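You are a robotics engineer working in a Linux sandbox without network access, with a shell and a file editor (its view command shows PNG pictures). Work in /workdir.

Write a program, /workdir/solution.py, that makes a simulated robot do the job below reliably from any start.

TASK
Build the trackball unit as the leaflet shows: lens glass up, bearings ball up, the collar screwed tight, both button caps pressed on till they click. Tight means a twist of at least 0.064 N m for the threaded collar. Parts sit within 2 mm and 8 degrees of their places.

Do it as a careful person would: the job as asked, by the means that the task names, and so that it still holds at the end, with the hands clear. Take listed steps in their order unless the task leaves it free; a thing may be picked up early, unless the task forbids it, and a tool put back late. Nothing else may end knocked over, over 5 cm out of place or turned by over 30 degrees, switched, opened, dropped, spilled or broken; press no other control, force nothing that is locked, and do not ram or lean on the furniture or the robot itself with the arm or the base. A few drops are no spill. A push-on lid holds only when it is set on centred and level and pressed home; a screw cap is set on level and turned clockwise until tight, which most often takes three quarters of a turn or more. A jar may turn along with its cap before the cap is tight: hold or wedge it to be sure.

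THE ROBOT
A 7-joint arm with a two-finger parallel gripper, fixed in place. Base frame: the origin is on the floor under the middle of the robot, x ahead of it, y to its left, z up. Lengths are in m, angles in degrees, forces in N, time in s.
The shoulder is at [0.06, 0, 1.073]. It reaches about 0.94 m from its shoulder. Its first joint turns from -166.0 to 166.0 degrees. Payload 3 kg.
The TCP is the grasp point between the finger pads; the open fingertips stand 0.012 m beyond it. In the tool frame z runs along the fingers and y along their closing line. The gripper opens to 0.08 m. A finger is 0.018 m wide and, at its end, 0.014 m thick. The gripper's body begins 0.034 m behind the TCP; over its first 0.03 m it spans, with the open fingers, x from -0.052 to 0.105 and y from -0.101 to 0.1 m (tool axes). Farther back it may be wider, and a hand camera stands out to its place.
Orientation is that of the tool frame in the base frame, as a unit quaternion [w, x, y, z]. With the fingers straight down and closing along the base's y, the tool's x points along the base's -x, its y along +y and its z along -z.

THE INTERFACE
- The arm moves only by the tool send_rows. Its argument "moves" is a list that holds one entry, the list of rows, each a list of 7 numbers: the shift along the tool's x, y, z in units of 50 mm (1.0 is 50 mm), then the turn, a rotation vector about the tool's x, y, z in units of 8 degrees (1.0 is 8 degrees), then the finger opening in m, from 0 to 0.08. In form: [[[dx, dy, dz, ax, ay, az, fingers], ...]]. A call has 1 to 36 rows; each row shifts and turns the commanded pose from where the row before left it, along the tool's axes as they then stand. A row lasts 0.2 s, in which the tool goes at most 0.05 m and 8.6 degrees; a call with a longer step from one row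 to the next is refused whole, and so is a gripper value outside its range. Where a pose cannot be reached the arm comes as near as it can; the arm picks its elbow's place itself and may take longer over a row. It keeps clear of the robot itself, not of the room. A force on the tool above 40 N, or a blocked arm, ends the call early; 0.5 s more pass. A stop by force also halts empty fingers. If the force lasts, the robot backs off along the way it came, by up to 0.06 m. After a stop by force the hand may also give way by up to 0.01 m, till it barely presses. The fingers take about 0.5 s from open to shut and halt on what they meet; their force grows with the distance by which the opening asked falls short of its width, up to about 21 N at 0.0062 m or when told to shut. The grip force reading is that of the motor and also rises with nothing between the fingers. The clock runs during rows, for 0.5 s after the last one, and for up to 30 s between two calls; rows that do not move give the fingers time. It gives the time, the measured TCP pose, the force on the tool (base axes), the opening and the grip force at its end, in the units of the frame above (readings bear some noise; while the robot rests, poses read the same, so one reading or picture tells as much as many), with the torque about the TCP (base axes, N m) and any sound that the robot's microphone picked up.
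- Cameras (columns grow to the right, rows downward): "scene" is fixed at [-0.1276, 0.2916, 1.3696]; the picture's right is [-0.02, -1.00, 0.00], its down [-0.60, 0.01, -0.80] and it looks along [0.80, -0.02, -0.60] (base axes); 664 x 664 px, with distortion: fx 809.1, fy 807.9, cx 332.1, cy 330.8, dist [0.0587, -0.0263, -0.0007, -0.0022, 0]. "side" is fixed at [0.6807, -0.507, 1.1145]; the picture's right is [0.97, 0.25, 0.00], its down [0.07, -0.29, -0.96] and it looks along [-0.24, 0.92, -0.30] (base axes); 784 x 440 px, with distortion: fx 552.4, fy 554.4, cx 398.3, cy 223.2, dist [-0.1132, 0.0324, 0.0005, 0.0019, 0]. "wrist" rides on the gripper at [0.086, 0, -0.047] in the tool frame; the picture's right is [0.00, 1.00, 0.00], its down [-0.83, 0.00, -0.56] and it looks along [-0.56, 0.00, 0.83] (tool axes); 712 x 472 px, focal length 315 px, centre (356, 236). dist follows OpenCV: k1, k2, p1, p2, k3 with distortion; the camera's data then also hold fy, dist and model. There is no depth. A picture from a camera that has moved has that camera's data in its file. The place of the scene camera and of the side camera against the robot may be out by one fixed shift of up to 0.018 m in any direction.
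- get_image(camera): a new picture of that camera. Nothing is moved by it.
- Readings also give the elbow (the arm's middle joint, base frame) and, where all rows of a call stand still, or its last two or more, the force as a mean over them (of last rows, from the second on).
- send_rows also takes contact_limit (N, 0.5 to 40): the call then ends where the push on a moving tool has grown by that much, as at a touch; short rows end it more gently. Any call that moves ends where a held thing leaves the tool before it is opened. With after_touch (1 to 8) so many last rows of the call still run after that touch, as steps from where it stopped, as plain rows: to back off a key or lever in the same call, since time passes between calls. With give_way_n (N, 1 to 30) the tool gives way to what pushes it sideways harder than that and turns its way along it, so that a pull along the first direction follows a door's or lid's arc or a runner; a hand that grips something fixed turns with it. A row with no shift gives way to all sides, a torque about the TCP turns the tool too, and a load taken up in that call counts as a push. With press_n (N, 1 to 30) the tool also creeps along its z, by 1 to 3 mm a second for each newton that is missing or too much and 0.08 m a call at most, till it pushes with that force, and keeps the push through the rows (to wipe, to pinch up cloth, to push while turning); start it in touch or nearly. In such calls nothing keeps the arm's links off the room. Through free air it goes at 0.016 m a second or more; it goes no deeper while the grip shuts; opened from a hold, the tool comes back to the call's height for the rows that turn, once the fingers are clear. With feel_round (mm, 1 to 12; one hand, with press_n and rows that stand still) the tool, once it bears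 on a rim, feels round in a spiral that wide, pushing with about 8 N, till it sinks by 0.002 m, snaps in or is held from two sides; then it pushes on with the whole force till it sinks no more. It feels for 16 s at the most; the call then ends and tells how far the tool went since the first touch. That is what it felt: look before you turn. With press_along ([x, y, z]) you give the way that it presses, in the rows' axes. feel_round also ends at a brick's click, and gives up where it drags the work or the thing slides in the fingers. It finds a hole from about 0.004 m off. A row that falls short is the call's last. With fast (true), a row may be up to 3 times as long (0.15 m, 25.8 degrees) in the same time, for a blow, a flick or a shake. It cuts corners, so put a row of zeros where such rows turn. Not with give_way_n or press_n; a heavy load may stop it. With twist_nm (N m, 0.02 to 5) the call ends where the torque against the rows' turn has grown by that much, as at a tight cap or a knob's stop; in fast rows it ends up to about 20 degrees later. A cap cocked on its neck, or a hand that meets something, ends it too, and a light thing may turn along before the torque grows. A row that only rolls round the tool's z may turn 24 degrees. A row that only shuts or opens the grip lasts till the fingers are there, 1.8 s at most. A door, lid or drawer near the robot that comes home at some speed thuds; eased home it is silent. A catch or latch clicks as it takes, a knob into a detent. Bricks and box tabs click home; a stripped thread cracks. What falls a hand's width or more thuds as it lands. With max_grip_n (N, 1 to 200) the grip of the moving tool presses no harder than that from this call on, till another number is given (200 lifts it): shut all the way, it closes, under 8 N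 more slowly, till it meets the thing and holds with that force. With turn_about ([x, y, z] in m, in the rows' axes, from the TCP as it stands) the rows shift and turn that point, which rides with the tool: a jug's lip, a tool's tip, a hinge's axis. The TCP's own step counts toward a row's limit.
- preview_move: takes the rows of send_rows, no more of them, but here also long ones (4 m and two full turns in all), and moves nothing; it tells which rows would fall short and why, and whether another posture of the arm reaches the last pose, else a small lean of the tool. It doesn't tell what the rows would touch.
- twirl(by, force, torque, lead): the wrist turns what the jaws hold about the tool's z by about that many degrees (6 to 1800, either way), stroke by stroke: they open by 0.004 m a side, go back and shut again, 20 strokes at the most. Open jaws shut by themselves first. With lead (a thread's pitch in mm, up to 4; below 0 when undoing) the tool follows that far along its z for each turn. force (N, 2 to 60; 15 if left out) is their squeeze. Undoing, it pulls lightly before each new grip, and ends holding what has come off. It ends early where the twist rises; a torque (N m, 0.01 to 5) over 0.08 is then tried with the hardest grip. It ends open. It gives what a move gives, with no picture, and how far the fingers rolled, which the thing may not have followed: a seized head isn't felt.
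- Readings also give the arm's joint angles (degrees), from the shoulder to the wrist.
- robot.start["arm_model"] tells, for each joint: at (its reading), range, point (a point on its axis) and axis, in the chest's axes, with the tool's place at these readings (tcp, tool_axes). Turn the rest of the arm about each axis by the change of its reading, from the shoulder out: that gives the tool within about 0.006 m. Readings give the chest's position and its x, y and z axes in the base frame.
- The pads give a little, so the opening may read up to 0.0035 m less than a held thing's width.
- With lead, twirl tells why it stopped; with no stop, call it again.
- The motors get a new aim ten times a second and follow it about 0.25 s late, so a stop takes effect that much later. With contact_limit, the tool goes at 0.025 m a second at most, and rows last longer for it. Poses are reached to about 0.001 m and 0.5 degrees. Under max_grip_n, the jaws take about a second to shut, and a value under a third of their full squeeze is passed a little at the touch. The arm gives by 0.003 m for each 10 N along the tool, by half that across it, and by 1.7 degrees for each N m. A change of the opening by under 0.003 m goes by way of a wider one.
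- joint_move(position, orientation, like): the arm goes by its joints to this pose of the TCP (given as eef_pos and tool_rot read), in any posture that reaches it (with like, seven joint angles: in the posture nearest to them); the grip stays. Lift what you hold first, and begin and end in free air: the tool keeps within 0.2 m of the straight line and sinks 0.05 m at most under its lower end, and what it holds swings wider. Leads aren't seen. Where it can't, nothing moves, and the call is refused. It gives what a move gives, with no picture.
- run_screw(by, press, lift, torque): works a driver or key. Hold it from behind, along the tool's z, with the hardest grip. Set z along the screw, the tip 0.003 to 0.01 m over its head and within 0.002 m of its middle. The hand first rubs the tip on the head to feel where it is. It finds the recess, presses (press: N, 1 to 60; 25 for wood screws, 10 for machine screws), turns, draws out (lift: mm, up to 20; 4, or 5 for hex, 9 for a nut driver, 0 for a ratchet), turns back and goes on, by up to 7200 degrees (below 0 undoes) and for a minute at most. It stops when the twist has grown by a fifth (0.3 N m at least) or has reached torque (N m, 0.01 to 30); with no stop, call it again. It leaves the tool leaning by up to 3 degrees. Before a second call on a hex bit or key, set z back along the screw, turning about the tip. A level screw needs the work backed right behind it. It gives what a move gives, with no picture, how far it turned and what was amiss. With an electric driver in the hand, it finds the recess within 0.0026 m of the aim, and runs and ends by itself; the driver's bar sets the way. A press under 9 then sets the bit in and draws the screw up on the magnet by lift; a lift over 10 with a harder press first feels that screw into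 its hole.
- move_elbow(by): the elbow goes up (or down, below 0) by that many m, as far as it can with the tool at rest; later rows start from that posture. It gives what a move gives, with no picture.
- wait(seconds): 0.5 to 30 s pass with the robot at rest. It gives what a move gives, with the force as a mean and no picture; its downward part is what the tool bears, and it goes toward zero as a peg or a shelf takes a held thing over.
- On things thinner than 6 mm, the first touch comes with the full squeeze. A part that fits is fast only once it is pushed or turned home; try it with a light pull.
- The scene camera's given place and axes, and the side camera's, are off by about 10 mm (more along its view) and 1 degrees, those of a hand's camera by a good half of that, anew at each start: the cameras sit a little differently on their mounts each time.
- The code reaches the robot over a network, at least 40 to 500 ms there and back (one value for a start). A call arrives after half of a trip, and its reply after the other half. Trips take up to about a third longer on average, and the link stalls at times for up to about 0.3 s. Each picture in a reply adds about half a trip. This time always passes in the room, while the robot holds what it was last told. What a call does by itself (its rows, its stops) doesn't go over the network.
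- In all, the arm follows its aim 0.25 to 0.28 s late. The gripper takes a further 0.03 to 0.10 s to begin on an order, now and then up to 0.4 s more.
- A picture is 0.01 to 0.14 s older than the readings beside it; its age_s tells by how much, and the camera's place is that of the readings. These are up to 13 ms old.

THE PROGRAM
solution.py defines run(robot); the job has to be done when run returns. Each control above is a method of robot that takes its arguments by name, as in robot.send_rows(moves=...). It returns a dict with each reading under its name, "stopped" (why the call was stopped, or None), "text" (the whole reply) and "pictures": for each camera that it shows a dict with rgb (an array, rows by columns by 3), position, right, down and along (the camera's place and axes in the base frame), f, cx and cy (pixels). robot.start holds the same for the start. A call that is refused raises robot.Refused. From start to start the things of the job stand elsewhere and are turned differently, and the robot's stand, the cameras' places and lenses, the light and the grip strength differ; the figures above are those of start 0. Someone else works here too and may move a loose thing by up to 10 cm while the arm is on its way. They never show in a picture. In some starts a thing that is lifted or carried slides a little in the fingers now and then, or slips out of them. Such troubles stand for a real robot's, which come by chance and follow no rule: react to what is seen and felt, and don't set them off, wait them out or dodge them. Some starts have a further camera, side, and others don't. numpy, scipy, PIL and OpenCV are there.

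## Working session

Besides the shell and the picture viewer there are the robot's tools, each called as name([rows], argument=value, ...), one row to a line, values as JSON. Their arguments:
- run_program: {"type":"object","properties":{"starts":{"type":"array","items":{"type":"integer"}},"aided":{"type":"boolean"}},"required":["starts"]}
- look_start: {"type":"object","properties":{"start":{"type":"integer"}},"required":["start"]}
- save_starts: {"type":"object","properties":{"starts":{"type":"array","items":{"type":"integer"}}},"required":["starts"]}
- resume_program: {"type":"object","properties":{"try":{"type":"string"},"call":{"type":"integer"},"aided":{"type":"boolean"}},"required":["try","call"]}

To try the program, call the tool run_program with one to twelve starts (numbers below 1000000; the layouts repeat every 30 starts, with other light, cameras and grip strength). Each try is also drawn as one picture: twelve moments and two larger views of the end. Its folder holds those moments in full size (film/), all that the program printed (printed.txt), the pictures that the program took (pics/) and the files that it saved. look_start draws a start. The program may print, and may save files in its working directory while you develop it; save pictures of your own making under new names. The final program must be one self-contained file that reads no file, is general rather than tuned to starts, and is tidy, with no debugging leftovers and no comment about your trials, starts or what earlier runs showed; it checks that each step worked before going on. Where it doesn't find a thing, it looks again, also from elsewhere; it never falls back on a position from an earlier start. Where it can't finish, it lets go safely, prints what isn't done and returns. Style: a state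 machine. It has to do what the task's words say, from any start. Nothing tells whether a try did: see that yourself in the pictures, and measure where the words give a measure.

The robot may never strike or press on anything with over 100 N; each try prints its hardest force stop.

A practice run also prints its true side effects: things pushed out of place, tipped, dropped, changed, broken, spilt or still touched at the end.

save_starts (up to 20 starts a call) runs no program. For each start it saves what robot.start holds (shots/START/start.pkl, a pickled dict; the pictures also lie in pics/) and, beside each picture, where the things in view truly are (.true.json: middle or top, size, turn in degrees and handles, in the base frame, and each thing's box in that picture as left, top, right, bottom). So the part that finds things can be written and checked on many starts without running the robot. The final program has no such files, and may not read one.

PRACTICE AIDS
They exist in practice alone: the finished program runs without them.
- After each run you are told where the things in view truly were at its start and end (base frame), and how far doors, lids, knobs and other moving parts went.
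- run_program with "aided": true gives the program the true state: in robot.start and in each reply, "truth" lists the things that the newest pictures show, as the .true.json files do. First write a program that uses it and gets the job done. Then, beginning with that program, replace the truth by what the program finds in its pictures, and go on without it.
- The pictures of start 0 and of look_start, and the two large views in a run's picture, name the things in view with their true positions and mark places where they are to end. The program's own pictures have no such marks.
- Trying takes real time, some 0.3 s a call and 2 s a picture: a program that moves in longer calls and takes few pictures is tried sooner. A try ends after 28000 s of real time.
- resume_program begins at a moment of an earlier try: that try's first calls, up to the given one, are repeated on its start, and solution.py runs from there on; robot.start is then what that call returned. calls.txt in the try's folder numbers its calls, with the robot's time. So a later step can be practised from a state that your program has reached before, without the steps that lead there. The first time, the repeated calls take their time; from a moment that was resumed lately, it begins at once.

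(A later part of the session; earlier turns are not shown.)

```bash
cd /workdir; cat src/30_find.py
```

```text
# ---------------------------------------------------------------- finding things

def work_heading(picture):
    """The direction in which a fixed camera sees the coloured parts, or None."""
    hue, purity, value = cv2.split(cv2.cvtColor(cv2.GaussianBlur(picture["rgb"], (3, 3), 0), cv2.COLOR_RGB2HSV))
    blue = (hue > 100) & (hue < 125) & (purity > 130) & (value > 45)
    red = ((hue < 4) | (hue > 172)) & (purity > 150) & (value > 70)
    orange = (hue > 6) & (hue < 16) & (purity > 160) & (value > 100)
    place, headings = 1000 * np.asarray(picture["position"]), []
    for rows, columns in map(np.nonzero, (blue, red, orange)):
        rays = np.c_[columns - picture["cx"], rows - picture["cy"], np.full(len(rows), picture["f"])]
        rays = rays @ np.array([picture["right"], picture["down"], picture["along"]])
        spots = place + rays * (NOMINAL_TABLE - place[2]) / np.minimum(rays[:, 2:], -1) - SHOULDER
        spots = spots[abs(flat(spots) - 720) < 380]
        if len(spots) > 20:
            headings.append(np.median(bearing_of(spots.T)))
    return np.mean(headings) if headings else None


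def commonest_colour(views):
    """The colour of the table: the bright grey that fills most of these pictures."""
    pixels = np.vstack([view.rgb[view.open_pixels()][::7] for view in views]).astype(float)
    counts = ndimage.gaussian_filter1d(np.bincount(pixels[:, 1].astype(int), minlength=256) * np.arange(256.0), 5)
    return np.median(pixels[abs(pixels[:, 1] - counts.argmax()) < 10], axis=0)


def find_leaflet(views, spots, table):
    """The leaflet's stand, from printed spots on its leaning face."""
    spots = spots[(spots[:, 2] > table + 25) & (spots[:, 2] < table + 270) & (flat(spots - SHOULDER) < 1300)]
    if len(spots) < 8:
        return None
    lean, best = LEAFLET_LEAN, np.zeros((0, 3))
    for turn in azimuth(np.median(spots, axis=0)) - 90 + np.arange(-60, 60.0):
        local = spots @ rot_z(turn) - lean * (spots[:, 2:] - table) * [0, 1, 0]
        alike = abs(local[:, None, 1] - local[None, :, 1]) < 3
        if alike.sum(1).max() > len(best):
            yaw, best = turn, local[alike[alike.sum(1).argmax()]]
    if len(best) < 8:
        return None
    leaflet = Thing(LEAFLET, rot_z(yaw) @ [np.median(best[:, 0]), best[:, 1].mean(), table], rot_z(yaw))
    heights = np.arange(10, 150, 5.0)
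    inside, outside = (np.vstack([np.c_[np.full_like(heights, side * x), lean * heights, heights] for side in (1, -1)])
                       for x in (208, 212))
    masks = [view.open_pixels() for view in views]

    def side_contrast(guess):
        total = 0
        for view, mask in zip(views, masks):
            a, b = view.project(guess.at(inside)), view.project(guess.at(outside))
            step = sample(view.colours[0], a) - sample(view.colours[0], b)
            total += (np.clip(step, -0.15, 0.15) * (sample(mask, a) * sample(mask, b) > 0.99)).sum()
        return total

    for shifts in (np.arange(-200, 200, 3), np.arange(-8, 9)):
        leaflet = max((leaflet.moved(shift * leaflet.R[:, 0]) for shift in shifts), key=side_contrast)
        leaflet = fit(views, leaflet, reaches=(5, 3))
    return leaflet


class TopView:
    """The pictures merged into one seen from straight above."""
    CELL = 3.0

    def __init__(self, views, middle, z, hidden_by):
        ticks = np.arange(-540, 540, self.CELL)
        x, y = np.meshgrid(middle[0] + ticks, middle[1] + ticks)
        self.points = np.dstack([x, y, np.full_like(x, z)])
        layers = []
        for view in views:
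            pixels = view.project(self.points)
            seen = sample(view.open_pixels(hidden_by), pixels) > 0.99
            layers.append(np.where(seen[..., None], sample(np.dstack(view.colours), pixels), np.inf))
        count = np.isfinite(layers).sum(0)
        median = np.take_along_axis(np.sort(layers, axis=0), count[None] // 2 % len(views), 0)[0]
        self.level, self.red, self.blue = np.where(count > 0, median, 0).transpose(2, 0, 1)

    @cached_property
    def bare_table(self):
        """Mask of the largest stretch that has the table's colour."""
        alike = (abs(self.level - 1) < 0.3) & (abs(self.red) < 0.07) & (abs(self.blue) < 0.07)
        labels = ndimage.label(ndimage.binary_opening(alike, iterations=3))[0]
        return ndimage.binary_closing(labels == np.bincount(labels.ravel())[1:].argmax() + 1, iterations=3)

    @cached_property
    def table_outline(self):
        return cv2.convexHull(self.points[self.bare_table][:, :2].astype(np.float32))

    def on_table(self, point):
        return cv2.pointPolygonTest(self.table_outline, (float(point[0]), float(point[1])), True) > -30

    def rectangles(self, kind, floor):
        """Likely places of the foot, which is darker than the table, or the tray, which is paler."""
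        grey = (abs(self.red) < 0.08) & (abs(self.blue) < 0.1)
        shade = np.log(np.clip(self.level, 0.6, 1.35))
        inside = np.where(grey & (self.level > 0.3), shade - 3 * self.blue if kind is TRAY else -shade, 0)
        outside = np.where(grey & (self.level > 0), inside, 0.25)
        ticks = np.arange(-44, 45) * self.CELL
        grid, found = np.dstack([*np.meshgrid(ticks, ticks), np.zeros((len(ticks),) * 2)]), []
        for yaw in range(0, 180, 3):
            local = (grid @ rot_z(yaw))[..., :2]
            beyond, sides = abs(local) - kind.half, []
            for axis, side in itertools.product((0, 1), (1, -1)):
                here = (beyond.argmax(2) == axis) & (side * local[..., axis] > 0)
                inner, outer = (here & (abs(beyond.max(2) - offset) < 6) for offset in (-9, 9))
                sides.append(cv2.filter2D(inside.astype(np.float32), -1, inner / inner.sum())
                             - cv2.filter2D(outside.astype(np.float32), -1, outer / outer.sum()))
            response = (np.mean(sides, axis=0) + 0.5 * np.min(sides, axis=0)) * (flat(self.points - SHOULDER) < 950)
            cell = np.unravel_index(response.argmax(), response.shape)
            found.append((response[cell], resting(kind, self.points[cell], floor, rot_z(yaw))))
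        return [thing for _, thing in sorted(found, key=lambda entry: -entry[0])[:4]]


def patches(mask):
    """The outer contours of the patches in a mask."""
    mask = cv2.morphologyEx(mask.astype(np.uint8), cv2.MORPH_CLOSE, np.ones((3, 3), np.uint8))
    contours, links = cv2.findContours(mask, cv2.RETR_CCOMP, cv2.CHAIN_APPROX_NONE)
    return [contour[:, 0] for k, contour in enumerate(contours) if links[0, k, 3] < 0 and len(contour) >= 10]


def lying(heading):
    """The axes of a round part that lies on its side with its top toward this heading."""
    return rot_z(heading) @ rot_y(90)


def hole_pattern_yaw(view, thing):
    """The yaw of the board or the carrier, from its two pin holes."""
    top = 1.6 if thing.kind is BOARD else thing.kind.height
    holes = np.vstack([circle(3.0 if thing.kind is BOARD else 1.0, top, at, 10) for at in PINS])
    yaws = np.arange(0, 360, 2.0)
    pixels = view.project(np.array([thing.p + holes @ rot_z(yaw).T for yaw in yaws]))
    if thing.kind is BOARD:
        return yaws[sample(view.colours[1], pixels).reshape(len(yaws), 2, -1).mean(2).min(1).argmax()]
    pockets = np.vstack([circle(2.5, top, at, 7) for at in POCKETS])
    more = view.project(np.array([thing.p + pockets @ rot_z(yaw).T for yaw in yaws]))
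    return yaws[(sample(view.colours[0], pixels).mean(1) + sample(view.colours[0], more).mean(1)).argmin()]


def round_postures(kind, place, floor):
    standing = [np.eye(3), rot_y(180)] if kind is COLLAR else [np.eye(3)]
    return [resting(kind, place, floor, axes) for axes in [*standing, *map(lying, range(0, 360, 45))]]


def centred(view, thing, pixel):
    """A thing slid on its level so that its outline is centred on this pixel."""
    shown = cv2.minAreaRect(view.project(thing.at(thing.kind.outline[0][0])).astype(np.float32))[0]
    return thing.moved(view.on_level(pixel, thing.middle[2]) - view.on_level(shown, thing.middle[2]))


def postures(view, kind, contour, floor):
    """Guesses of how a thing of this kind may rest where this patch shows."""
    centre = cv2.minAreaRect(contour)[0]
    upright = resting(kind, view.on_level(centre, floor + kind.height / 2), floor, np.eye(3))
    if kind in CAPS:
        level = floor + (11 if kind is WHITE_CAP else 7)
        spots = view.on_level(contour, level)
        across = bearing_of(np.linalg.svd(spots - spots.mean(0), full_matrices=False)[2][0]) + 90
        return [resting(kind, view.on_level(centre, level), floor, rot_z(across)),
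                centred(view, resting(kind, upright.p, floor, lying(across)), centre)]
    if kind in KEYED:
        upright = fit([view], upright, reaches=(4,))
        return [resting(kind, upright.p, floor, rot_z(hole_pattern_yaw(view, upright)))]
    if kind is BALL:
        return [upright]
    return [centred(view, guess, centre) for guess in round_postures(kind, upright.p, floor)]


def patch_match(view, thing, visible):
    """How well a thing's outline is filled by its colour and set off by another; None if it is hidden."""
    body = [thing.at(thing.kind.outline[0][0])]
    inside = view.cover(body)
    if not inside.any() or visible[inside].mean() < 0.6 or not sample(visible, view.project(thing.middle[None]))[0]:
        return None
    mask = view.mask_of(thing.kind)
    rim = view.cover(body, grow=5) & ~view.cover(body, grow=2) & visible
    return min(1, mask[inside & visible].mean() / 0.6) * (1 - mask[rim].sum() / max(rim.sum(), 1))


def sightings(view, kind, floor_under, hidden_by):
    """The things of this kind that one picture seems to show."""
    visible = view.open_pixels(hidden_by)
    for contour in patches(view.mask_of(kind) & visible):
        floor = floor_under(kind, view, contour.mean(0))
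        place = view.on_level(contour.mean(0), floor + kind.height / 2)
        expected = view.project(resting(kind, place, floor, np.eye(3)).at(kind.points)).astype(np.float32)
        share = cv2.contourArea(cv2.convexHull(contour)) / max(cv2.contourArea(cv2.convexHull(expected)), 1)
        if 0.3 < share < 2.2 and flat(place - SHOULDER) < 1000:
            thing = best_fit([view], postures(view, kind, contour, floor), reaches=(3, 2), hidden_by=hidden_by)
            thing.score *= patch_match(view, thing, visible) or 0
            if thing.score > 0.2:
                yield thing


def end_for_end(thing):
    length = 12 if thing.kind is BEARING else thing.kind.height
    return replace(thing, p=thing.at(UP * length), R=thing.R @ rot_y(180))


def top_shows(view, thing):
    """Whether the end that is taken for a part's top looks like it: glass, a steel ball, or a cap's closed side."""
    if thing.kind in CAPS:
        socket = Thing(SOCKET, thing.at(UP * thing.kind.height), thing.R)
        shades = sample(view.colours[0], view.project(socket.at(box(np.arange(-3, 4), np.arange(-12, 13), (0,)))))
        return fit([view], socket, SLIGHTLY / 8, (2,)).score + shades.std() / max(shades.mean(), 0.1) < 0.46
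    middle = view.project(thing.at(circle(1.3, 13)))
    return sample(glassy(*view.colours) if thing.kind is LENS else ~view.mask_of(BEARING), middle).mean() > 0.4


def top_vote(view, thing):
    """Positive where a picture shows that a part's top is at the end at which it is taken to be, else negative."""
    toward = view.camera()[0] - thing.middle
    facing = toward @ thing.R[:, 2] / np.linalg.norm(toward)
    if thing.kind is BEARING and abs(facing) < 0.5:
        top, bottom = (sample(view.colours[0], view.project(thing.at(sphere(1.4, z)))).std() for z in (14.2, -2.2))
        return 5 * (top - bottom) * (0.5 - abs(facing)) / (toward @ toward)
    shows = top_shows(view, thing if facing > 0 else end_for_end(thing))
    weight = max(abs(facing) - 0.3, 0) * (3 if thing.kind in CAPS and not shows else 1)
    return (weight if shows == (facing > 0) else -weight) / (toward @ toward)


def right_way_up(views, thing, hidden_by):
    """A part whose ends have a like outline, turned end for end if the pictures show its top at the other end."""
    if thing.kind not in (*SMALL, *CAPS):
        return thing
    ends = thing.at(np.outer((-2, 14), UP))
    votes = [top_vote(view, thing) for view in views if sample(view.open_pixels(hidden_by), view.project(ends)).all()]
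    return thing if sum(votes) >= 0 else end_for_end(thing)


def agreement(views, thing, hidden_by):
    """How well the better half of the pictures show a thing; None if none has it in sight."""
    matches = [(view, patch_match(view, thing, view.open_pixels(hidden_by))) for view in views]
    scores = sorted(match * fit([view], thing, reaches=(), hidden_by=hidden_by).score
                    for view, match in matches if match is not None)
    return np.mean(scores[-max(2, len(scores) // 2):]) * (1 if len(scores) > 1 else 0.75) if scores else None


def same_spot(thing, other):
    return flat(thing.middle - other.middle) < thing.kind.half.min() + 5


def find_parts(views, kind, floor_under, hidden_by, known=()):
    """The things of this kind that the pictures agree on, the surest first; known ones are looked for in place too."""
    seen = sorted((thing for view in views for thing in sightings(view, kind, floor_under, hidden_by)),
                  key=lambda thing: -thing.score)
    clusters = [[thing] for thing in known]
    while seen:
        guesses = [thing for thing in seen if same_spot(thing, seen[0])]
        seen = [thing for thing in seen if thing not in guesses]
        if kind in SMALL:
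            guesses = round_postures(kind, np.median([thing.middle for thing in guesses], axis=0), guesses[0].bottom)
        clusters.append(guesses)
    masks, fitted, found = [view.open_pixels(hidden_by) for view in views], [], []
    for guesses in clusters:
        showing = [view for view, mask in zip(views, masks) if patch_match(view, guesses[0], mask) is not None]
        leaning = abs(wrap(guesses[0].tilt, -45, 90)) > 1 and len(showing) > 1
        thing = best_fit(showing, guesses, ways=ANYHOW if leaning else ON_LEVEL, reaches=(3, 2, 2), hidden_by=hidden_by)
        fitted.append(replace(thing, score=agreement(showing, thing, hidden_by) or 0))
    for thing in sorted(fitted, key=lambda thing: -thing.score):
        if thing.score > 0.33 and not any(same_spot(thing, other) for other in found):
            found.append(right_way_up(views, thing, hidden_by))
    return found


def crossings(views, kind, masks):
    """Points at which the rays to patches of a kind's colour meet."""
    centres = [[cv2.minAreaRect(patch)[0] for patch in sorted(patches(view.mask_of(kind) & mask), key=len)[-4:]]
               for view, mask in zip(views, masks)]
    pairs = [(views[i], views[j], np.array([a]), np.array([b]))
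             for i, j in itertools.combinations(range(len(views)), 2) for a in centres[i] for b in centres[j]]
    if not pairs:
        return []
    points, misses, _ = triangulate(pairs, None)
    near = np.min([np.linalg.norm(points - view.camera()[0], axis=1) for view in views], axis=0) < 350
    return list(points[near & (abs(misses) < 12) & (abs(points[:, 2] - NOMINAL_TABLE - 40) < 42)])


def find_tumbled(views, kind, masked, hiding, likely):
    """A thing of this kind at any height and in any posture, or None; for parts that have fallen.

    It is looked for where its colour shows and at the likely points, but not on the masked bodies.
    hiding(view, thing) tells what may stand before it.
    """
    masks = [view.open_pixels(masked) for view in views]
    leans = [(0, 0), (0, 180), *itertools.product(range(0, 360, 45), (25, 55, 90))]
    spins = {BOARD: range(0, 360, 20), CARRIER: range(0, 360, 20)}.get(kind, range(0, 180, 30) if kind in CAPS else (0,))

    def filled(thing):
        return sum(patch_match(view, thing, mask) or 0 for view, mask in zip(views, masks))

    def placed(point, axes):
        return Thing(kind, point - axes[:, 2] * kind.height / 2, axes)

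    best = None
    points = [*crossings(views, kind, masks), *likely]
    for point in sorted(points, key=lambda point: -filled(placed(point, np.eye(3))))[:3]:
        hidden_by = partial(hiding, thing=placed(point, np.eye(3)))
        guesses = [placed(point, rot_z(heading) @ rot_y(lean) @ rot_z(spin)) for heading, lean in leans for spin in spins]
        guesses = sorted(guesses, key=lambda guess: -fit(views, guess, UPRIGHT, (6,), hidden_by).score)[:8]
        thing = best_fit(views, guesses, ways=ANYHOW, reaches=(8, 5, 3, 2, 2), hidden_by=hidden_by)
        thing.score = agreement(views, thing, hidden_by) or 0
        if thing.score > (best.score if best else 0.45):
            best = right_way_up(views, thing, hidden_by)
    return best
```

```bash
cd /workdir; cat src/40_world.py src/50_plan.py
```

```text
# ---------------------------------------------------------------- what is where, and what fits between

def shell(x, y, z, spacing):
    """Points on the faces of a box."""
    ticks = [np.linspace(*span, int(np.ceil(np.ptp(span) / spacing)) + 1) for span in (x, y, z)]
    points = box(*ticks)
    return points[((points == points.min(0)) | (points == points.max(0))).any(1)]


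FINGER = np.vstack([shell((-9, 9), (0, 14), (-9, 12), 3.1),
                    *[shell((-10, 10), (2, 14 + 0.48 * (-z - 9)), (z, z), 5) for z in (-15, -21, -27, -33)]])
HAND_BODY = np.vstack([shell((-22, 22), (-102, 102), (-60, -34), 10), shell((-32, 32), (-102, 102), (-105, -62), 16),
                       shell((-52, -30), (-25, 25), (-90, -44.5), 10), shell((30, 85), (-12, 12), (-100, -66), 14),
                       shell((-21, 21), (-13, 13), (-26, 0), 9) @ CAMERA_AXES.T + CAMERA_PLACE,
                       shell((-48, 75), (-75, 75), (-170, -108), 25), shell((-55, 55), (-55, 55), (-290, -170), 30)])
BODY_MARGIN = 3.0


def prism_distance(local, half, corner):
    beyond = abs(local) - half
    side = beyond[:, :2] + corner
    outward = flat(np.maximum(side, 0)) + np.minimum(side.max(1), 0) - corner
    return np.hypot(np.maximum(outward, 0), np.maximum(beyond[:, 2], 0)) + np.minimum(np.maximum(outward, beyond[:, 2]), 0)


def distance_to(thing, points):
    """Distances from a thing's surface, negative inside it."""
    local = thing.local(points)
    if thing.kind is LEAFLET:
        x, y, z = local.T
        front, back = (LEAFLET_LEAN * z - y - 2) * 0.866, y - 196 + 0.17 * z
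        beyond = np.c_[abs(x) - 210, np.maximum.reduce([front, back, z - 266])]
        return flat(np.maximum(beyond, 0)) + np.minimum(beyond.max(1), 0)
    if thing.kind is TRAY:
        outward = prism_distance(local * [1, 1, 0], np.array([*TRAY.half, 1000]), 7)
        rim = np.c_[abs(outward + 1.6) - 1.6, local[:, 2] - TRAY.height]
        return np.minimum(flat(np.maximum(rim, 0)) + np.minimum(rim.max(1), 0),
                          np.maximum(outward, local[:, 2] - TRAY_FLOOR))
    return np.min([prism_distance(local - middle, half, corner) for middle, half, corner in thing.kind.prisms], axis=0)


@dataclass
class World:
    table: float = NOMINAL_TABLE
    leaflet: Thing = None
    tray: Thing = None
    stand: Thing = None
    foot: Thing = None
    top_view: TopView = None
    loose: list = field(default_factory=list)
    fitted: list = field(default_factory=list)   # the parts that are on the foot, in its frame
    failed_grasps: list = field(default_factory=list)
    phantoms: list = field(default_factory=list)   # parts that a closer look did not bear out

    @property
    def mounted(self):
        return [part.carried(self.foot.p, self.foot.R) for part in self.fitted if self.foot]

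    @property
    def things(self):
        fixed = [self.leaflet, self.tray, self.stand, self.foot]
        return [thing for thing in fixed if thing] + self.loose + self.mounted

    def without(self, thing):
        return replace(self, loose=[other for other in self.loose if other is not thing])

    def parts(self, kind):
        return [thing for thing in self.loose if thing.kind is kind]

    def on_foot(self, thing):
        return flat(thing.middle - self.foot.p) < 25 + thing.kind.half.max()

    def hiding(self, view, thing, load=None):
        """The bodies that may stand between the camera and a thing."""
        eye, level, bodies = view.camera()[0], max(thing.bottom, thing.sunk) + 2, []
        for other in self.things + ([load.carried(view.tcp, view.tool_axes)] if load else []):
            itself = other.kind is thing.kind and (thing.kind.count == 1 or flat(other.middle - thing.middle) < 9)
            if itself or other.kind in (TRAY, STAND):
                continue
            for body in other.bodies:
                over = body[:, 2].min() > level and flat(body.mean(0) - thing.p) < thing.kind.half.max()
                before = body[:, 2].max() > level and flat(body.mean(0) - eye) < flat(thing.middle - eye) - 3
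                if over or before:
                    bodies.append(body)
        return bodies

    def floor_under(self, kind, view, pixel):
        """The level on which a part stands that shows at this pixel."""
        def over(thing, level, inset):
            place = view.on_level(pixel, self.table + level + kind.height / 2)
            return thing and (abs(thing.local(place)[:2]) < thing.kind.half - inset).all()

        if kind is BOARD and over(self.stand or self.tray, BOARD_STAND, 3):
            return self.table + BOARD_STAND
        if over(self.foot, PLATE_TOP, 3):
            return self.table + PLATE_TOP
        return self.table + (TRAY_FLOOR if over(self.tray, TRAY_FLOOR, 5) else 0)

    @property
    def screens(self):
        """The bodies behind which loose parts may hide."""
        return [body for thing in [self.leaflet, *self.mounted] for body in thing.bodies] + self.foot.bodies[1:]

    def missing(self, kind):
        return kind.count - sum(part.kind is kind for part in self.fitted + self.loose)

    def update(self, views, held=None):
        """Enters the loose parts that these pictures show and strikes those that are gone; returns the seen ones."""
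        hidden, seen = self.screens + (held.bodies if held else []), []
        tray = fit(views, self.tray, reaches=(8, 5, 3, 2), hidden_by=hidden)
        if tray.score > max(0.6, fit(views, self.tray, reaches=(), hidden_by=hidden).score + 0.3):
            self.tray = tray
        for kind in PARTS:
            known = self.parts(kind)
            room = self.missing(kind) + len(known) - bool(held and held.kind is kind)
            found = find_parts(views, kind, self.floor_under, hidden, known) if room > 0 else []
            found = [new for new in found if self.top_view.on_table(new.p) and (
                new.score > 0.6 or not any(old.kind is kind and same_spot(old, new) for old in self.phantoms))]
            ranked = [(new.score + any(same_spot(old, new) for old in known), new) for new in found]
            for old in known:
                matches = [patch_match(view, old, view.open_pixels(hidden)) for view in views]
                matches = [match for match in matches if match is not None]
                gone = len(matches) >= min(len(views), 2) > 0 and max(matches) < 0.15
                if not gone and not any(same_spot(old, new) for new in found):
                    ranked.append((0.5, old))
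            kept = [thing for _, thing in sorted(ranked, key=lambda entry: -entry[0])[:room]]
            self.loose = [thing for thing in self.loose if thing.kind is not kind] + kept
            seen += [thing for thing in kept if thing in found]
            hidden = hidden + [body for thing in kept if thing in found or kind is COLLAR for body in thing.bodies]
        return seen

    def enter_tumbled(self, views, kind, instead_of=None):
        """Enters a part that leans or lies on something, if the pictures show that better; returns it or None."""
        others = self.without(instead_of)
        alike = [part for part in self.mounted if part.kind is kind]
        masked = [body for thing in [self.leaflet, *alike, *others.loose] for body in thing.bodies]
        ticks = np.arange(-18, 19, 3)
        on_carrier = self.foot.at(box(ticks, ticks, (CARRIER_TOP + 4.5,))) if kind in SMALL else []
        part = find_tumbled(views, kind, masked, others.hiding, on_carrier)
        if not part or not self.top_view.on_table(part.p):
            return None
        rim = part.at(kind.points)
        if replace(others, table=-np.inf).distance(rim).min() > 3 and abs(wrap(part.tilt, -45, 90)) < 25:
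            part = fit(views, settled(part, self.table), hidden_by=masked)   # there is nothing that it could lean on
        if part.score < (instead_of.score + 0.12 if instead_of else 0.45):
            return None
        self.loose = others.loose + [part]
        return part

    def distance(self, points, limit=40.0):
        """Least distance of each point from the table or any thing, up to limit."""
        least = np.minimum(points[:, 2] - self.table, limit)
        for thing in self.things:
            size = np.linalg.norm([*thing.kind.half, thing.kind.height / 2]) + limit
            near = ((points - thing.middle) ** 2).sum(1) < size ** 2
            if near.any():
                least[near] = np.minimum(least[near], distance_to(thing, points[near]))
        return least

    def clearance(self, pose, opening, load=None):
        """Free space round the hand and its load (a thing in its frame); negative if it cannot be there."""
        return self.space(pose, opening, load) if pose.spare_reach() >= 5 else -50

    def space(self, pose, opening, load):
        """The same, reach aside. Space under the fingers counts tenfold, as heights are known better than places."""
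        finger = FINGER + [0, opening / 2, 0]
        close = [finger, finger * [1, -1, 1]] + ([load.at(load.kind.points[::2])] if load else [])
        close = np.vstack(close) @ pose.R.T + pose.p
        room = self.distance(close).min()
        if 0 < room < 10:
            room = min(10 * room, self.distance(close + 9 * room * UP).min())
        return min(room, self.distance(HAND_BODY @ pose.R.T + pose.p).min() - BODY_MARGIN)

    def route(self, start, goal, opening, load=None):
        """Way points that pass over everything, from above start to above goal; None if there are none."""
        def raised(pose, height):
            finger = FINGER + [0, opening / 2, 0]
            points = np.vstack([finger, HAND_BODY] + ([load.at(load.kind.points)] if load else []))
            return pose.shifted(UP * max(0, self.table + height - (points @ pose.R[2] + pose.p[2]).min()))

        def free(way):
            poses = [pose for a, b in zip(way, way[1:]) for pose in a.steps_to(b, 15, 8)]
            least = min(8, *(self.space(end, opening, load) - 1 for end in (way[0], way[-1])))
            reach = min(2, start.spare_reach() - 2)
            return least > -1 and all(pose.spare_reach() > reach and self.space(pose, opening, load) >= least
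                                      for pose in poses)

        def drawn_in(pose, back, upright):
            pose = pose.shifted(-polar(min(back, max(0, flat(pose.p - SHOULDER) - 480)), azimuth(pose.p)))
            return replace(pose, pitch=0) if upright else pose

        options = itertools.product((58, 85, 115, 160, 220), (0, 50, 110, 180), (False, True))
        for height, back, upright in sorted(options, key=sum):
            ends = [raised(pose, height) for pose in (start, goal)]
            way = [ends[0], *(drawn_in(pose, back, upright) for pose in ends), ends[1]]
            if free(way):
                return way
        return None

    def viewpoints(self, target, distance, best_pitch):
        """Poses, one for each yaw that allows it, from which the hand camera has a free view of target."""
        poses, pitches = [], sorted((0, 20, 35, 50, -10), key=lambda pitch: abs(pitch - best_pitch + 3))
        in_the_way = replace(self, foot=None) if flat(target - self.foot.p) < 30 else self
        for turn in range(-105, 196, 15):
            for pitch, off_axis in itertools.product(pitches, (0, -15, -27)):
                pose = Pose(np.zeros(3), azimuth(target) + turn, pitch)
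                ray = pose.R @ CAMERA_AXES @ [0, np.sin(np.radians(off_axis)), np.cos(np.radians(off_axis))]
                pose = pose.shifted(target - distance * ray - pose.R @ CAMERA_PLACE)
                sight = target - ray * np.arange(45, distance, 8)[:, None]
                if (ray[2] < -0.6 and pose.p[2] > self.table + 70 and in_the_way.distance(sight).min() > 6
                        and self.clearance(pose, 80) > 10):
                    poses.append(pose)
                    break
        return poses

    def free_spots(self, near):
        """Places on the bare table, well within reach, with the roomiest and nearest first."""
        top = self.top_view
        bare = ndimage.distance_transform_edt(top.bare_table) * top.CELL
        spots, bare = top.points[::6, ::6].reshape(-1, 3) * [1, 1, 0] + UP * self.table, bare[::6, ::6].ravel()
        usable = (bare > 36) & (abs(flat(spots - SHOULDER) - 600) < 130)
        spots, bare = spots[usable], bare[usable]
        room = replace(self, table=-np.inf).distance(spots + UP * 8, limit=80)
        merit = np.minimum(room, bare + 15) - 0.05 * flat(spots - near) - 0.2 * np.maximum(flat(spots - SHOULDER) - 640, 0)
        return [spots[k] for k in np.argsort(-merit) if room[k] > 40]


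# ---------------------------------------------------------------- the leaflet's steps, and grasps for them

def radial_stances(at, pitch=0):
    """With the camera outside, which is preferred, or over the foot."""
    return (bearing_of(at) + 180, pitch), (bearing_of(at), 0)


@dataclass(eq=False)
class Step:
    """One part and its place; heights are over the underside of the foot."""
    kind: Kind
    at: np.ndarray            # its place on the foot
    home: float               # height of its underside when it is in place
    entry: float              # height at which it meets what guides it
    release: float            # height at which it is let go
    tips: float               # height of the fingertips over its underside while it is held
    stances: tuple = tuple((yaw, 0) for yaw in range(0, 360, 15))   # the tool's yaw to the foot, and its pitch
    offset: float = 0.0       # the fingers keep this much farther from the foot's middle than the part

    def goal(self, foot, z=None):
        return Thing(self.kind, foot.at(self.at + UP * (self.home if z is None else z)), foot.R)

    def aside(self, foot):
        return self.offset * foot.R @ self.at / max(np.linalg.norm(self.at), 1)


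CARRIER_TOP = BOSS_TOP + BOARD.height + CARRIER.height
MIDDLE = np.zeros(3)
PITCHES = (-26, -22, -10, 0, 10, 20, 30, 45, 52)
PITCH_RANGES = ((-22, 45), (-26, 52), (-30, 60))   # the wider, the higher the hand must stay over the table
STEPS = (
    Step(BOARD, MIDDLE, BOSS_TOP, PIN_TOP, BOSS_TOP + 3.2, -2.5),
    Step(CARRIER, MIDDLE, CARRIER_TOP - 14, PIN_TOP, CARRIER_TOP - 14, 4),
    Step(LENS, MIDDLE, 28.4, CARRIER_TOP, 35, 6),
    *[Step(BEARING, at, 33.3, CARRIER_TOP, 35.6, 5.5, radial_stances(at), 2) for at in POCKETS],
    Step(BALL, MIDDLE, 44.2, 48, 45.4, 9),
    Step(COLLAR, MIDDLE, PLATE_TOP, CARRIER_TOP, 20.5, 22),
    # The hand leans outward over a cap, or its back would bear on the ball.
    *[Step(kind, at, 16.8, 23, 16.8, 5.5, radial_stances(at, -3.5)) for kind, at in zip(CAPS, SWITCHES)],
)


@dataclass
class Transfer:
    """Where the hand takes a thing, and where it lets it go."""
    thing: Thing
    grasp: Pose
    opening: float
    release: Pose


def width_across(thing, yaw):
    """The width between fingers that close on a thing at this yaw; the foot is held by its boss."""
    return np.ptp(thing.at(BOSS if thing.kind is FOOT else thing.kind.points) @ polar(1, yaw + 90))


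def pinch(place, tips, yaw, pitch=0.0, aside=0.0):
    """The pose with the fingers round place and their lowest corner at the height tips."""
    pose = Pose(np.zeros(3), yaw, pitch)
    corners = np.array([[-9, 0, 12], [9, 0, 12]]) @ pose.R.T
    lead = pose.R @ [np.clip(aside - pitch / 5, -9, 9), 0, 12]
    return pose.shifted([*(place - lead)[:2], tips - corners[:, 2].min()]).unwound()


def tip_height(world, thing, wanted):
    """The height of the fingertips round a thing; they reach below it only where it is on the stand."""
    on_stand = world.stand and thing.bottom > world.stand.top - 2 and flat(thing.p - world.stand.p) < 15
    return thing.bottom + (wanted if on_stand else max(wanted, 0.2))


def grasp_room(world, thing, pose):
    """Free space round a grasp as the fingers come in and shut, and the opening to come in with."""
    others, width = world.without(thing), width_across(thing, pose.yaw)
    if any(np.linalg.norm(pose.p - failed.p) < 4 and abs(wrap(pose.yaw - failed.yaw, -90, 180)) < 12
           and abs(pose.pitch - failed.pitch) < 5 for failed in world.failed_grasps):
        return 0, 0
    for gap in (12, 6):
        room = others.clearance(pose, width + gap)
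        if room > 2:
            break
    return min(room, gap, others.clearance(pose, width + 1) + 0.5) if room > 0 else room, width + gap


def mount_poses(world, step, margin=3):
    """The tool poses at which a step can be done, each with its merit."""
    goal, poses = step.goal(world.foot, step.release), []
    others = replace(world, foot=None, fitted=[])
    for rank, (yaw, pitch) in enumerate(step.stances):
        pose = pinch(goal.p + step.aside(world.foot), goal.p[2] + step.tips, world.foot.yaw + yaw, pitch)
        room = min(others.clearance(pose, width_across(goal, pose.yaw) + 8), pose.spare_reach() - 5)
        if room > margin:
            liked = -20 * rank if len(step.stances) == 2 else -abs(pose.yaw - azimuth(pose.p)) / 30
            poses.append((min(room, 15) + liked, pose))
    return poses


def plan_mounting(world, step, thing):
    """The best way to take a thing straight to its place, or None."""
    if thing.tilt > 10:
        return None
    goal, places = step.goal(world.foot), mount_poses(world.without(thing), step)
    rooms, plans = {}, []
    for merit, place in places:
        if thing.kind in KEYED:
            yaws = [place.yaw + thing.yaw - goal.yaw + half for half in ((0, 180) if thing.kind in CAPS else (0,))]
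        else:
            yaws = range(0, 360, 10)
        for yaw in yaws:
            aside = rot_z(yaw - place.yaw) @ step.aside(world.foot)
            grasp = pinch(thing.p + aside, tip_height(world, thing, step.tips), yaw, place.pitch)
            key = tuple(np.round([*grasp.p, grasp.yaw, grasp.pitch], 1))
            if key not in rooms:
                rooms[key] = grasp_room(world, thing, grasp)
            room, opening = rooms[key]
            if room > 1:
                plans.append((merit + 3 * room - abs(grasp.yaw - place.yaw) / 40, Transfer(thing, grasp, opening, place)))
    return max(plans, key=lambda plan: plan[0])[1] if plans else None


def grip_flaw(thing, pose):
    """How far the fingers are from meeting a thing squarely, as a slope that friction has to bear."""
    local = (thing.at(thing.kind.skin) - pose.p) @ pose.R
    beyond_pads = np.maximum(abs(local[:, 0]) - 9, local[:, 2] - 12)
    held, near = local[beyond_pads < -0.7], local[beyond_pads < 1.3]
    if len(held) < 6:
        return np.inf
    across, spots = held[:, 1], held[:, ::2]
    skew = KDTree(spots[across > across.max() - 0.25]).query(spots[across < across.min() + 0.25])[0].min()
    return max(skew / max(np.ptp(across), 1), (np.ptp(near[:, 1]) - np.ptp(across)) / 4)


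def holds(world, thing):
    """Ways to hold a thing however it rests: (cost, what pinch takes, pitch to let go at).

    One that leans, lies or is upside down is best held so that the wrist can right it.
    """
    leans = 10 < thing.tilt < 170
    heading = bearing_of(thing.R[:, 2]) if leans else thing.yaw
    lowest = tip_height(world, thing, -3 if thing.kind is BOARD else 1.3)
    levels = sorted({max(thing.middle[2] - depth, lowest) for depth in (10, 6, 4, 2.5, 1, -1.5)})
    place = thing.at(UP * 8.5) if thing.kind in SMALL and abs(thing.tilt - 90) < 45 else thing.middle
    enough = 90 + 0.55 * (90 - thing.kind.tipping) if thing.tilt > 135 else max(27, 0.6 * thing.kind.tipping)
    for turn, pitch, aside, tips in itertools.product(range(0, 360, 15), PITCHES, (0, -6, 6, -11, 11), levels):
        if abs(aside - pitch / 5) > 11.5:
            continue
        hold, cost = (place, tips, heading + turn, pitch, aside), abs(pitch) / 5 + abs(aside) + tips - levels[0]
        yield cost, hold, pitch
        if leans:
            senses = {0: (-1,), 180: (1,)}.get(turn, ())
        else:
            senses = (-1, 1) if thing.tilt > 10 and (turn % 180 == 0 or thing.kind not in CAPS) else ()
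        for upright in pitch + thing.tilt * np.array(senses):
            for end in {np.clip(upright, *limits) for limits in PITCH_RANGES}:
                if abs(upright - end) < enough:
                    yield cost + abs(upright - end) * thing.kind.tipping / 120 - 120, hold, end


def lands_first(load, pitch):
    """Whether a held thing reaches the table before the body of the hand does."""
    height = Pose(np.zeros(3), 0, pitch).R[2]
    return (HAND_BODY @ height).min() - BODY_MARGIN - 1 > (load.at(load.kind.points) @ height).min()


def moving_grasps(world, thing, count):
    """Grasps good enough to carry a thing to another spot: (pose, opening, pitch to let go at); best first."""
    grasps = []
    for cost, hold, end in sorted(holds(world, thing), key=lambda hold: hold[0]):
        grasp = pinch(*hold)
        possible = grasp.spare_reach() > 5 and lands_first(thing.within(grasp.p, grasp.R), end)
        flaw = grip_flaw(thing, grasp) if possible else np.inf
        room, opening = grasp_room(world, thing, grasp) if flaw < 0.4 else (0, 0)
        if room > 0.5:
            grasps.append((cost + 30 * flaw - 2 * min(room, 6) - min(grasp.spare_reach(), 25) / 5, grasp, opening, end))
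        if len(grasps) == count:
            break
    return [grasp[1:] for grasp in sorted(grasps, key=lambda grasp: grasp[0])]


def plan_move(world, thing):
    """A way to put a thing, stood up if it lies, on a spot from which it can go on; or None."""
    others, grasps = world.without(thing), moving_grasps(world, thing, 30)
    step = next(step for step in STEPS[len(world.fitted):] if step.kind is thing.kind)
    for (grasp, opening, pitch), spot in itertools.product(grasps[:6], others.free_spots(thing.p)[:60:6]):
        load = thing.within(grasp.p, grasp.R)
        for turn in sorted(range(-180, 180, 30), key=abs):
            release = Pose(np.zeros(3), grasp.yaw + turn + azimuth(spot) - azimuth(thing.p), pitch)
            turned = load.carried(release.p, release.R)
            lowest = min(turned.bottom, (FINGER @ release.R[2]).min() - 0.3)
            release = release.shifted([*(spot - turned.middle)[:2], spot[2] - lowest]).unwound()
            put = settled(load.carried(release.p, release.R), spot[2])
            after = replace(others, loose=others.loose + [put])
            if others.clearance(release, opening) > 0.5 and (
                    plan_mounting(after, step, put) if put.tilt < 10 else
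                    any(first.pitch != last for first, _, last in moving_grasps(after, put, 1))):
                return Transfer(thing, grasp, opening, release)
    return None


def foot_suits(world, margin=4):
    """Whether the hand can do every step with the foot where it is; loose parts will be gone by then."""
    bare = replace(world, loose=[])
    return all(len(mount_poses(bare, step, margin)) >= (10 if len(step.stances) > 2 else 1) for step in STEPS[::-1])


def plan_foot_shift(world, lengths, margin):
    """The smallest slide of the foot after which it suits, or None."""
    foot, inward = world.foot, azimuth(world.foot.p) + 180
    others, rim = replace(world, foot=None, fitted=[], table=-np.inf), slab(64, 38, 16, (0, 8))
    rim = np.vstack([rim + share * (np.roll(rim, 1, 0) - rim) for share in np.arange(0, 1, 0.05)])
    options = itertools.product(lengths, (0, -20, 20, -45, 45, -70, 70), (0, -13, 13, -26, 26))
    for length, side, turn in sorted(options, key=lambda option: option[0] + abs(option[2]) / 2 + abs(option[1]) / 20):
        shift = polar(length, inward + side)
        way = [foot.moved(shift * share, rot_z(turn * share)) for share in np.linspace(0.1, 1, 10)]
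        after = replace(world, foot=way[-1])
        if min(others.distance(stage.at(rim)).min() for stage in way) < 4 or not foot_suits(after, margin):
            continue
        for pitch, yaw in itertools.product((0, -10, 10, 20), sorted(range(-90, 195, 15), key=abs)):
            grasp = pinch(foot.p, foot.p[2] + PLATE_TOP + 1.5, azimuth(foot.p) + yaw, pitch)
            release = grasp.turned(turn, foot.p).shifted(shift)
            if world.clearance(grasp, 54) > 1 and after.clearance(release, 54) > 1:
                return Transfer(foot, grasp, 54, release)
    return None
```

```bash
cd /workdir; cat src/60_hand.py
```

```text
# ---------------------------------------------------------------- looking and carrying

SLIDING = freedoms([(0.5, 0, 0), (0, 0.05, 0), (0, 0, 1.5)], [(0, 0.7, 0), (0, 0, 0.7)])   # in the tool's axes
SQUEEZE = {BOARD: 14, BALL: 16, COLLAR: 14}


def fit_load(views, load):
    """The held part as these pictures show it, and whether it has slid."""
    views = [view.in_tool_frame() for view in views]
    looks = [load, replace(load, kind=SHADED_CAP)] if load.kind is WHITE_CAP else [load]
    steady = best_fit(views, looks, ways=SLIDING, reaches=(4, 2, 2))
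    slid = best_fit(views, [look.moved(UP * z) for look in looks for z in (2, 3.5, 5, -2)],
                    ways=SLIDING, reaches=(3, 2, 2))
    apart = np.linalg.norm(slid.p - steady.p)
    has_slid = apart > 1.2 and slid.score > steady.score + 0.04 * apart
    return replace(slid if has_slid else steady, kind=load.kind), has_slid


class Hand:
    """The arm and its camera at work among the things of the world."""

    def __init__(self, robot):
        self.robot = robot
        self.arm = Arm(robot)
        self.world = World()
        self.optics = Optics()
        self.load = None        # the held part, in the tool's frame
        self.load_width = 0.0

    @property
    def held(self):
        return self.load.carried(self.arm.p, self.arm.axes)

    @property
    def holding(self):
        return bool(self.load) and self.arm.width > max(3, self.load_width - 7)

    @property
    def upright_pitch(self):
        """The tool's pitch at which the held part is upright."""
        axis = self.load.R[:, 2]
        return np.degrees(np.arctan2(axis[0], -axis[2]))

    def picture(self):
        return View(self.robot.get_image(camera="wrist")["pictures"]["wrist"], self.arm.reply, self.optics)

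    def refit(self, views, thing, ways=ON_LEVEL, reaches=(5, 3, 2, 2)):
        return fit(views, thing, ways, reaches, partial(self.world.hiding, thing=thing, load=self.load))

    def travel(self, goal, opening=None):
        """Goes over everything to a pose, setting the fingers on the way, and comes down warily."""
        arm = self.arm
        arm.aim_here()
        way = self.world.route(arm.aim, goal, max(arm.width, opening or 0), self.load)
        if way is None:
            raise Trouble("there is no free way")
        if opening:
            arm.glide(way[0])
            arm.opening = min(opening, 80)
        pace = 16 if self.load else 40
        if way[-1].p[2] < goal.p[2] + 5:
            arm.glide(*way, goal, shift=pace, rest=2)
        else:
            arm.glide(*way, shift=pace, rest=1)
            arm.glide(goal, shift=5, rest=2, contact_limit=6)

    def straighten(self):
        """Gives a twisted arm its plain posture back, high over the table."""
        if self.arm.twisted:
            heading = azimuth(self.arm.p)
            home = Pose(around_robot(470, heading, self.world.table + 190), heading)
            with suppress(Trouble):
                self.travel(home)
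            self.arm.untwist(home)

    def look_from(self, pose, opening=None):
        self.straighten()
        self.travel(pose, opening)
        return self.picture()

    def inspect(self, target, turns, distance, pitch=20):
        """Pictures of a spot from sides that are about these angles apart."""
        poses = self.world.viewpoints(target, distance, pitch) or self.world.viewpoints(target, distance + 90, pitch)
        if not poses:
            return []

        def nearest(yaw):
            return min(poses, key=lambda pose: abs(wrap(pose.yaw - yaw)))

        first = min(poses, key=lambda pose: abs(pose.yaw - self.arm.aim.yaw) / 10 + sum(
            abs(wrap(nearest(pose.yaw + turn).yaw - pose.yaw - turn)) for turn in turns))
        chosen = {pose.yaw: pose for pose in (nearest(first.yaw + turn) for turn in turns)}
        order = sorted(chosen, reverse=bool(self.arm.aim.yaw > np.mean(list(chosen))))
        return [self.look_from(chosen[yaw]) for yaw in order]

    def take(self, transfer):
        """Grips a thing after a last look at it."""
        arm, thing, grasp = self.arm, transfer.thing, transfer.grasp
        tips = (FINGER @ grasp.R[2]).min()
        above = grasp.at_height(thing.top + 10 - tips)
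        view = self.look_from(above, transfer.opening)
        visible = view.open_pixels(self.world.hiding(view, thing))
        in_sight = thing.kind is FOOT or patch_match(view, thing, visible) is not None
        seen = self.refit([view], thing, reaches=(7, 4, 2, 2)) if in_sight else thing
        self.world = self.world.without(thing)
        if seen.score < 0.3 or flat(seen.p - thing.p) > 4:
            raise Trouble(f"the {thing.kind.name} is not where it was")
        turn = wrap(seen.yaw - thing.yaw) if thing.kind in KEYED else 0
        grasp = grasp.turned(turn, thing.middle).shifted(seen.middle - thing.middle)
        self.world.failed_grasps.append(grasp)   # until it is known to hold
        arm.glide(grasp.at_height(above.p[2] - 5))
        on_floor = grasp.p[2] + tips < thing.bottom + 0.5 < self.world.table + BOARD_STAND - 2
        if arm.lower(grasp.p[2] - on_floor, limit=4) and arm.p[2] > grasp.p[2] + 2:
            raise Trouble("the fingers met something")
        if on_floor:
            arm.ease_off()
            arm.grip(0, 5)
        arm.grip(0, SQUEEZE.get(thing.kind, 20))
        if not -3.5 - 3 * (thing.tilt > 10) < arm.width - width_across(seen, grasp.yaw) < 1.5 + (thing.tilt > 10):
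            raise Trouble(f"the fingers did not get the {thing.kind.name}")
        self.world.failed_grasps.pop()
        across = arm.axes[:, 1]
        seen = seen.moved(across * ((arm.p - seen.middle) @ across))
        if thing.kind in CAPS and thing.tilt < 10:
            seen = seen.moved(turn=rot_z(wrap(bearing_of(across) - bearing_of(seen.R[:, 1]), -45, 90)))
        self.load, self.load_width = seen.within(arm.p, arm.axes), arm.width

    def check_load(self, view):
        """Measures how the held part sits, since it may have slid; returns whether it was made out."""
        arm, here = self.arm, self.arm.aim
        if not self.holding:
            raise Trouble(f"the {self.load.kind.name} has left the fingers")
        seen, slid = fit_load([view], self.load)
        self.note(" load", seen.score, slid, seen.p - self.load.p, seen.tilt)
        if slid or seen.score < 0.4:
            # What lies behind the part may feign or hide its outline, so it is looked at against another background.
            arm.glide(here.shifted(45 * UP), shift=8, rest=2)
            views = [view, self.picture()]
            arm.glide(here, shift=8, rest=2)
            seen, slid = fit_load(views[0 if slid else 1:], self.load)
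            self.note(" load again", seen.score, slid, seen.p - self.load.p, seen.tilt)
        if seen.score > 0.4:
            self.load = seen
        return seen.score > 0.4

    def pose_for(self, goal, yaw):
        """The tool pose, near this yaw, that brings the held part upright onto goal."""
        pose = Pose(np.zeros(3), yaw, np.clip(self.upright_pitch, -12, 12))
        if goal.kind in KEYED:
            period = 180 if goal.kind in CAPS else 360
            miss = goal.yaw - self.load.carried(pose.p, pose.R).yaw
            pose = pose.turned(wrap(miss, -period / 2, period), pose.p)
        return pose.shifted(goal.p - pose.R @ self.load.p)

    def let_go(self):
        """Opens the fingers and lifts them clear; returns the part as it was left."""
        part, self.load = self.held, None
        self.arm.grip(self.arm.width + (6 if part.kind in SMALL else 10))
        self.arm.rise_to(part.top + 24)
        return part

    def set_down(self, release):
        """Puts the held part on the table, from a pose at which it touches that, after a look at the spot."""
        arm, table = self.arm, self.world.table
        view = self.look_from(release.shifted(58 * UP))
        self.check_load(view)
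        self.world.update([view], self.held)
        if replace(self.world, table=-np.inf).clearance(release, arm.width + 10, self.load) < 0.5:
            raise Trouble("the spot is not free")
        arm.glide(release.shifted(24 * UP), shift=5, rest=2, contact_limit=4)
        lowest = min(self.held.bottom + 0.7, (FINGER @ arm.axes[2]).min() + arm.p[2] + 1)
        if arm.lower(arm.p[2] - lowest + table - 1.4, limit=3) and self.held.bottom > table + 15:
            raise Trouble("the spot is not free")
        self.world.loose.append(settled(self.let_go(), table))
```

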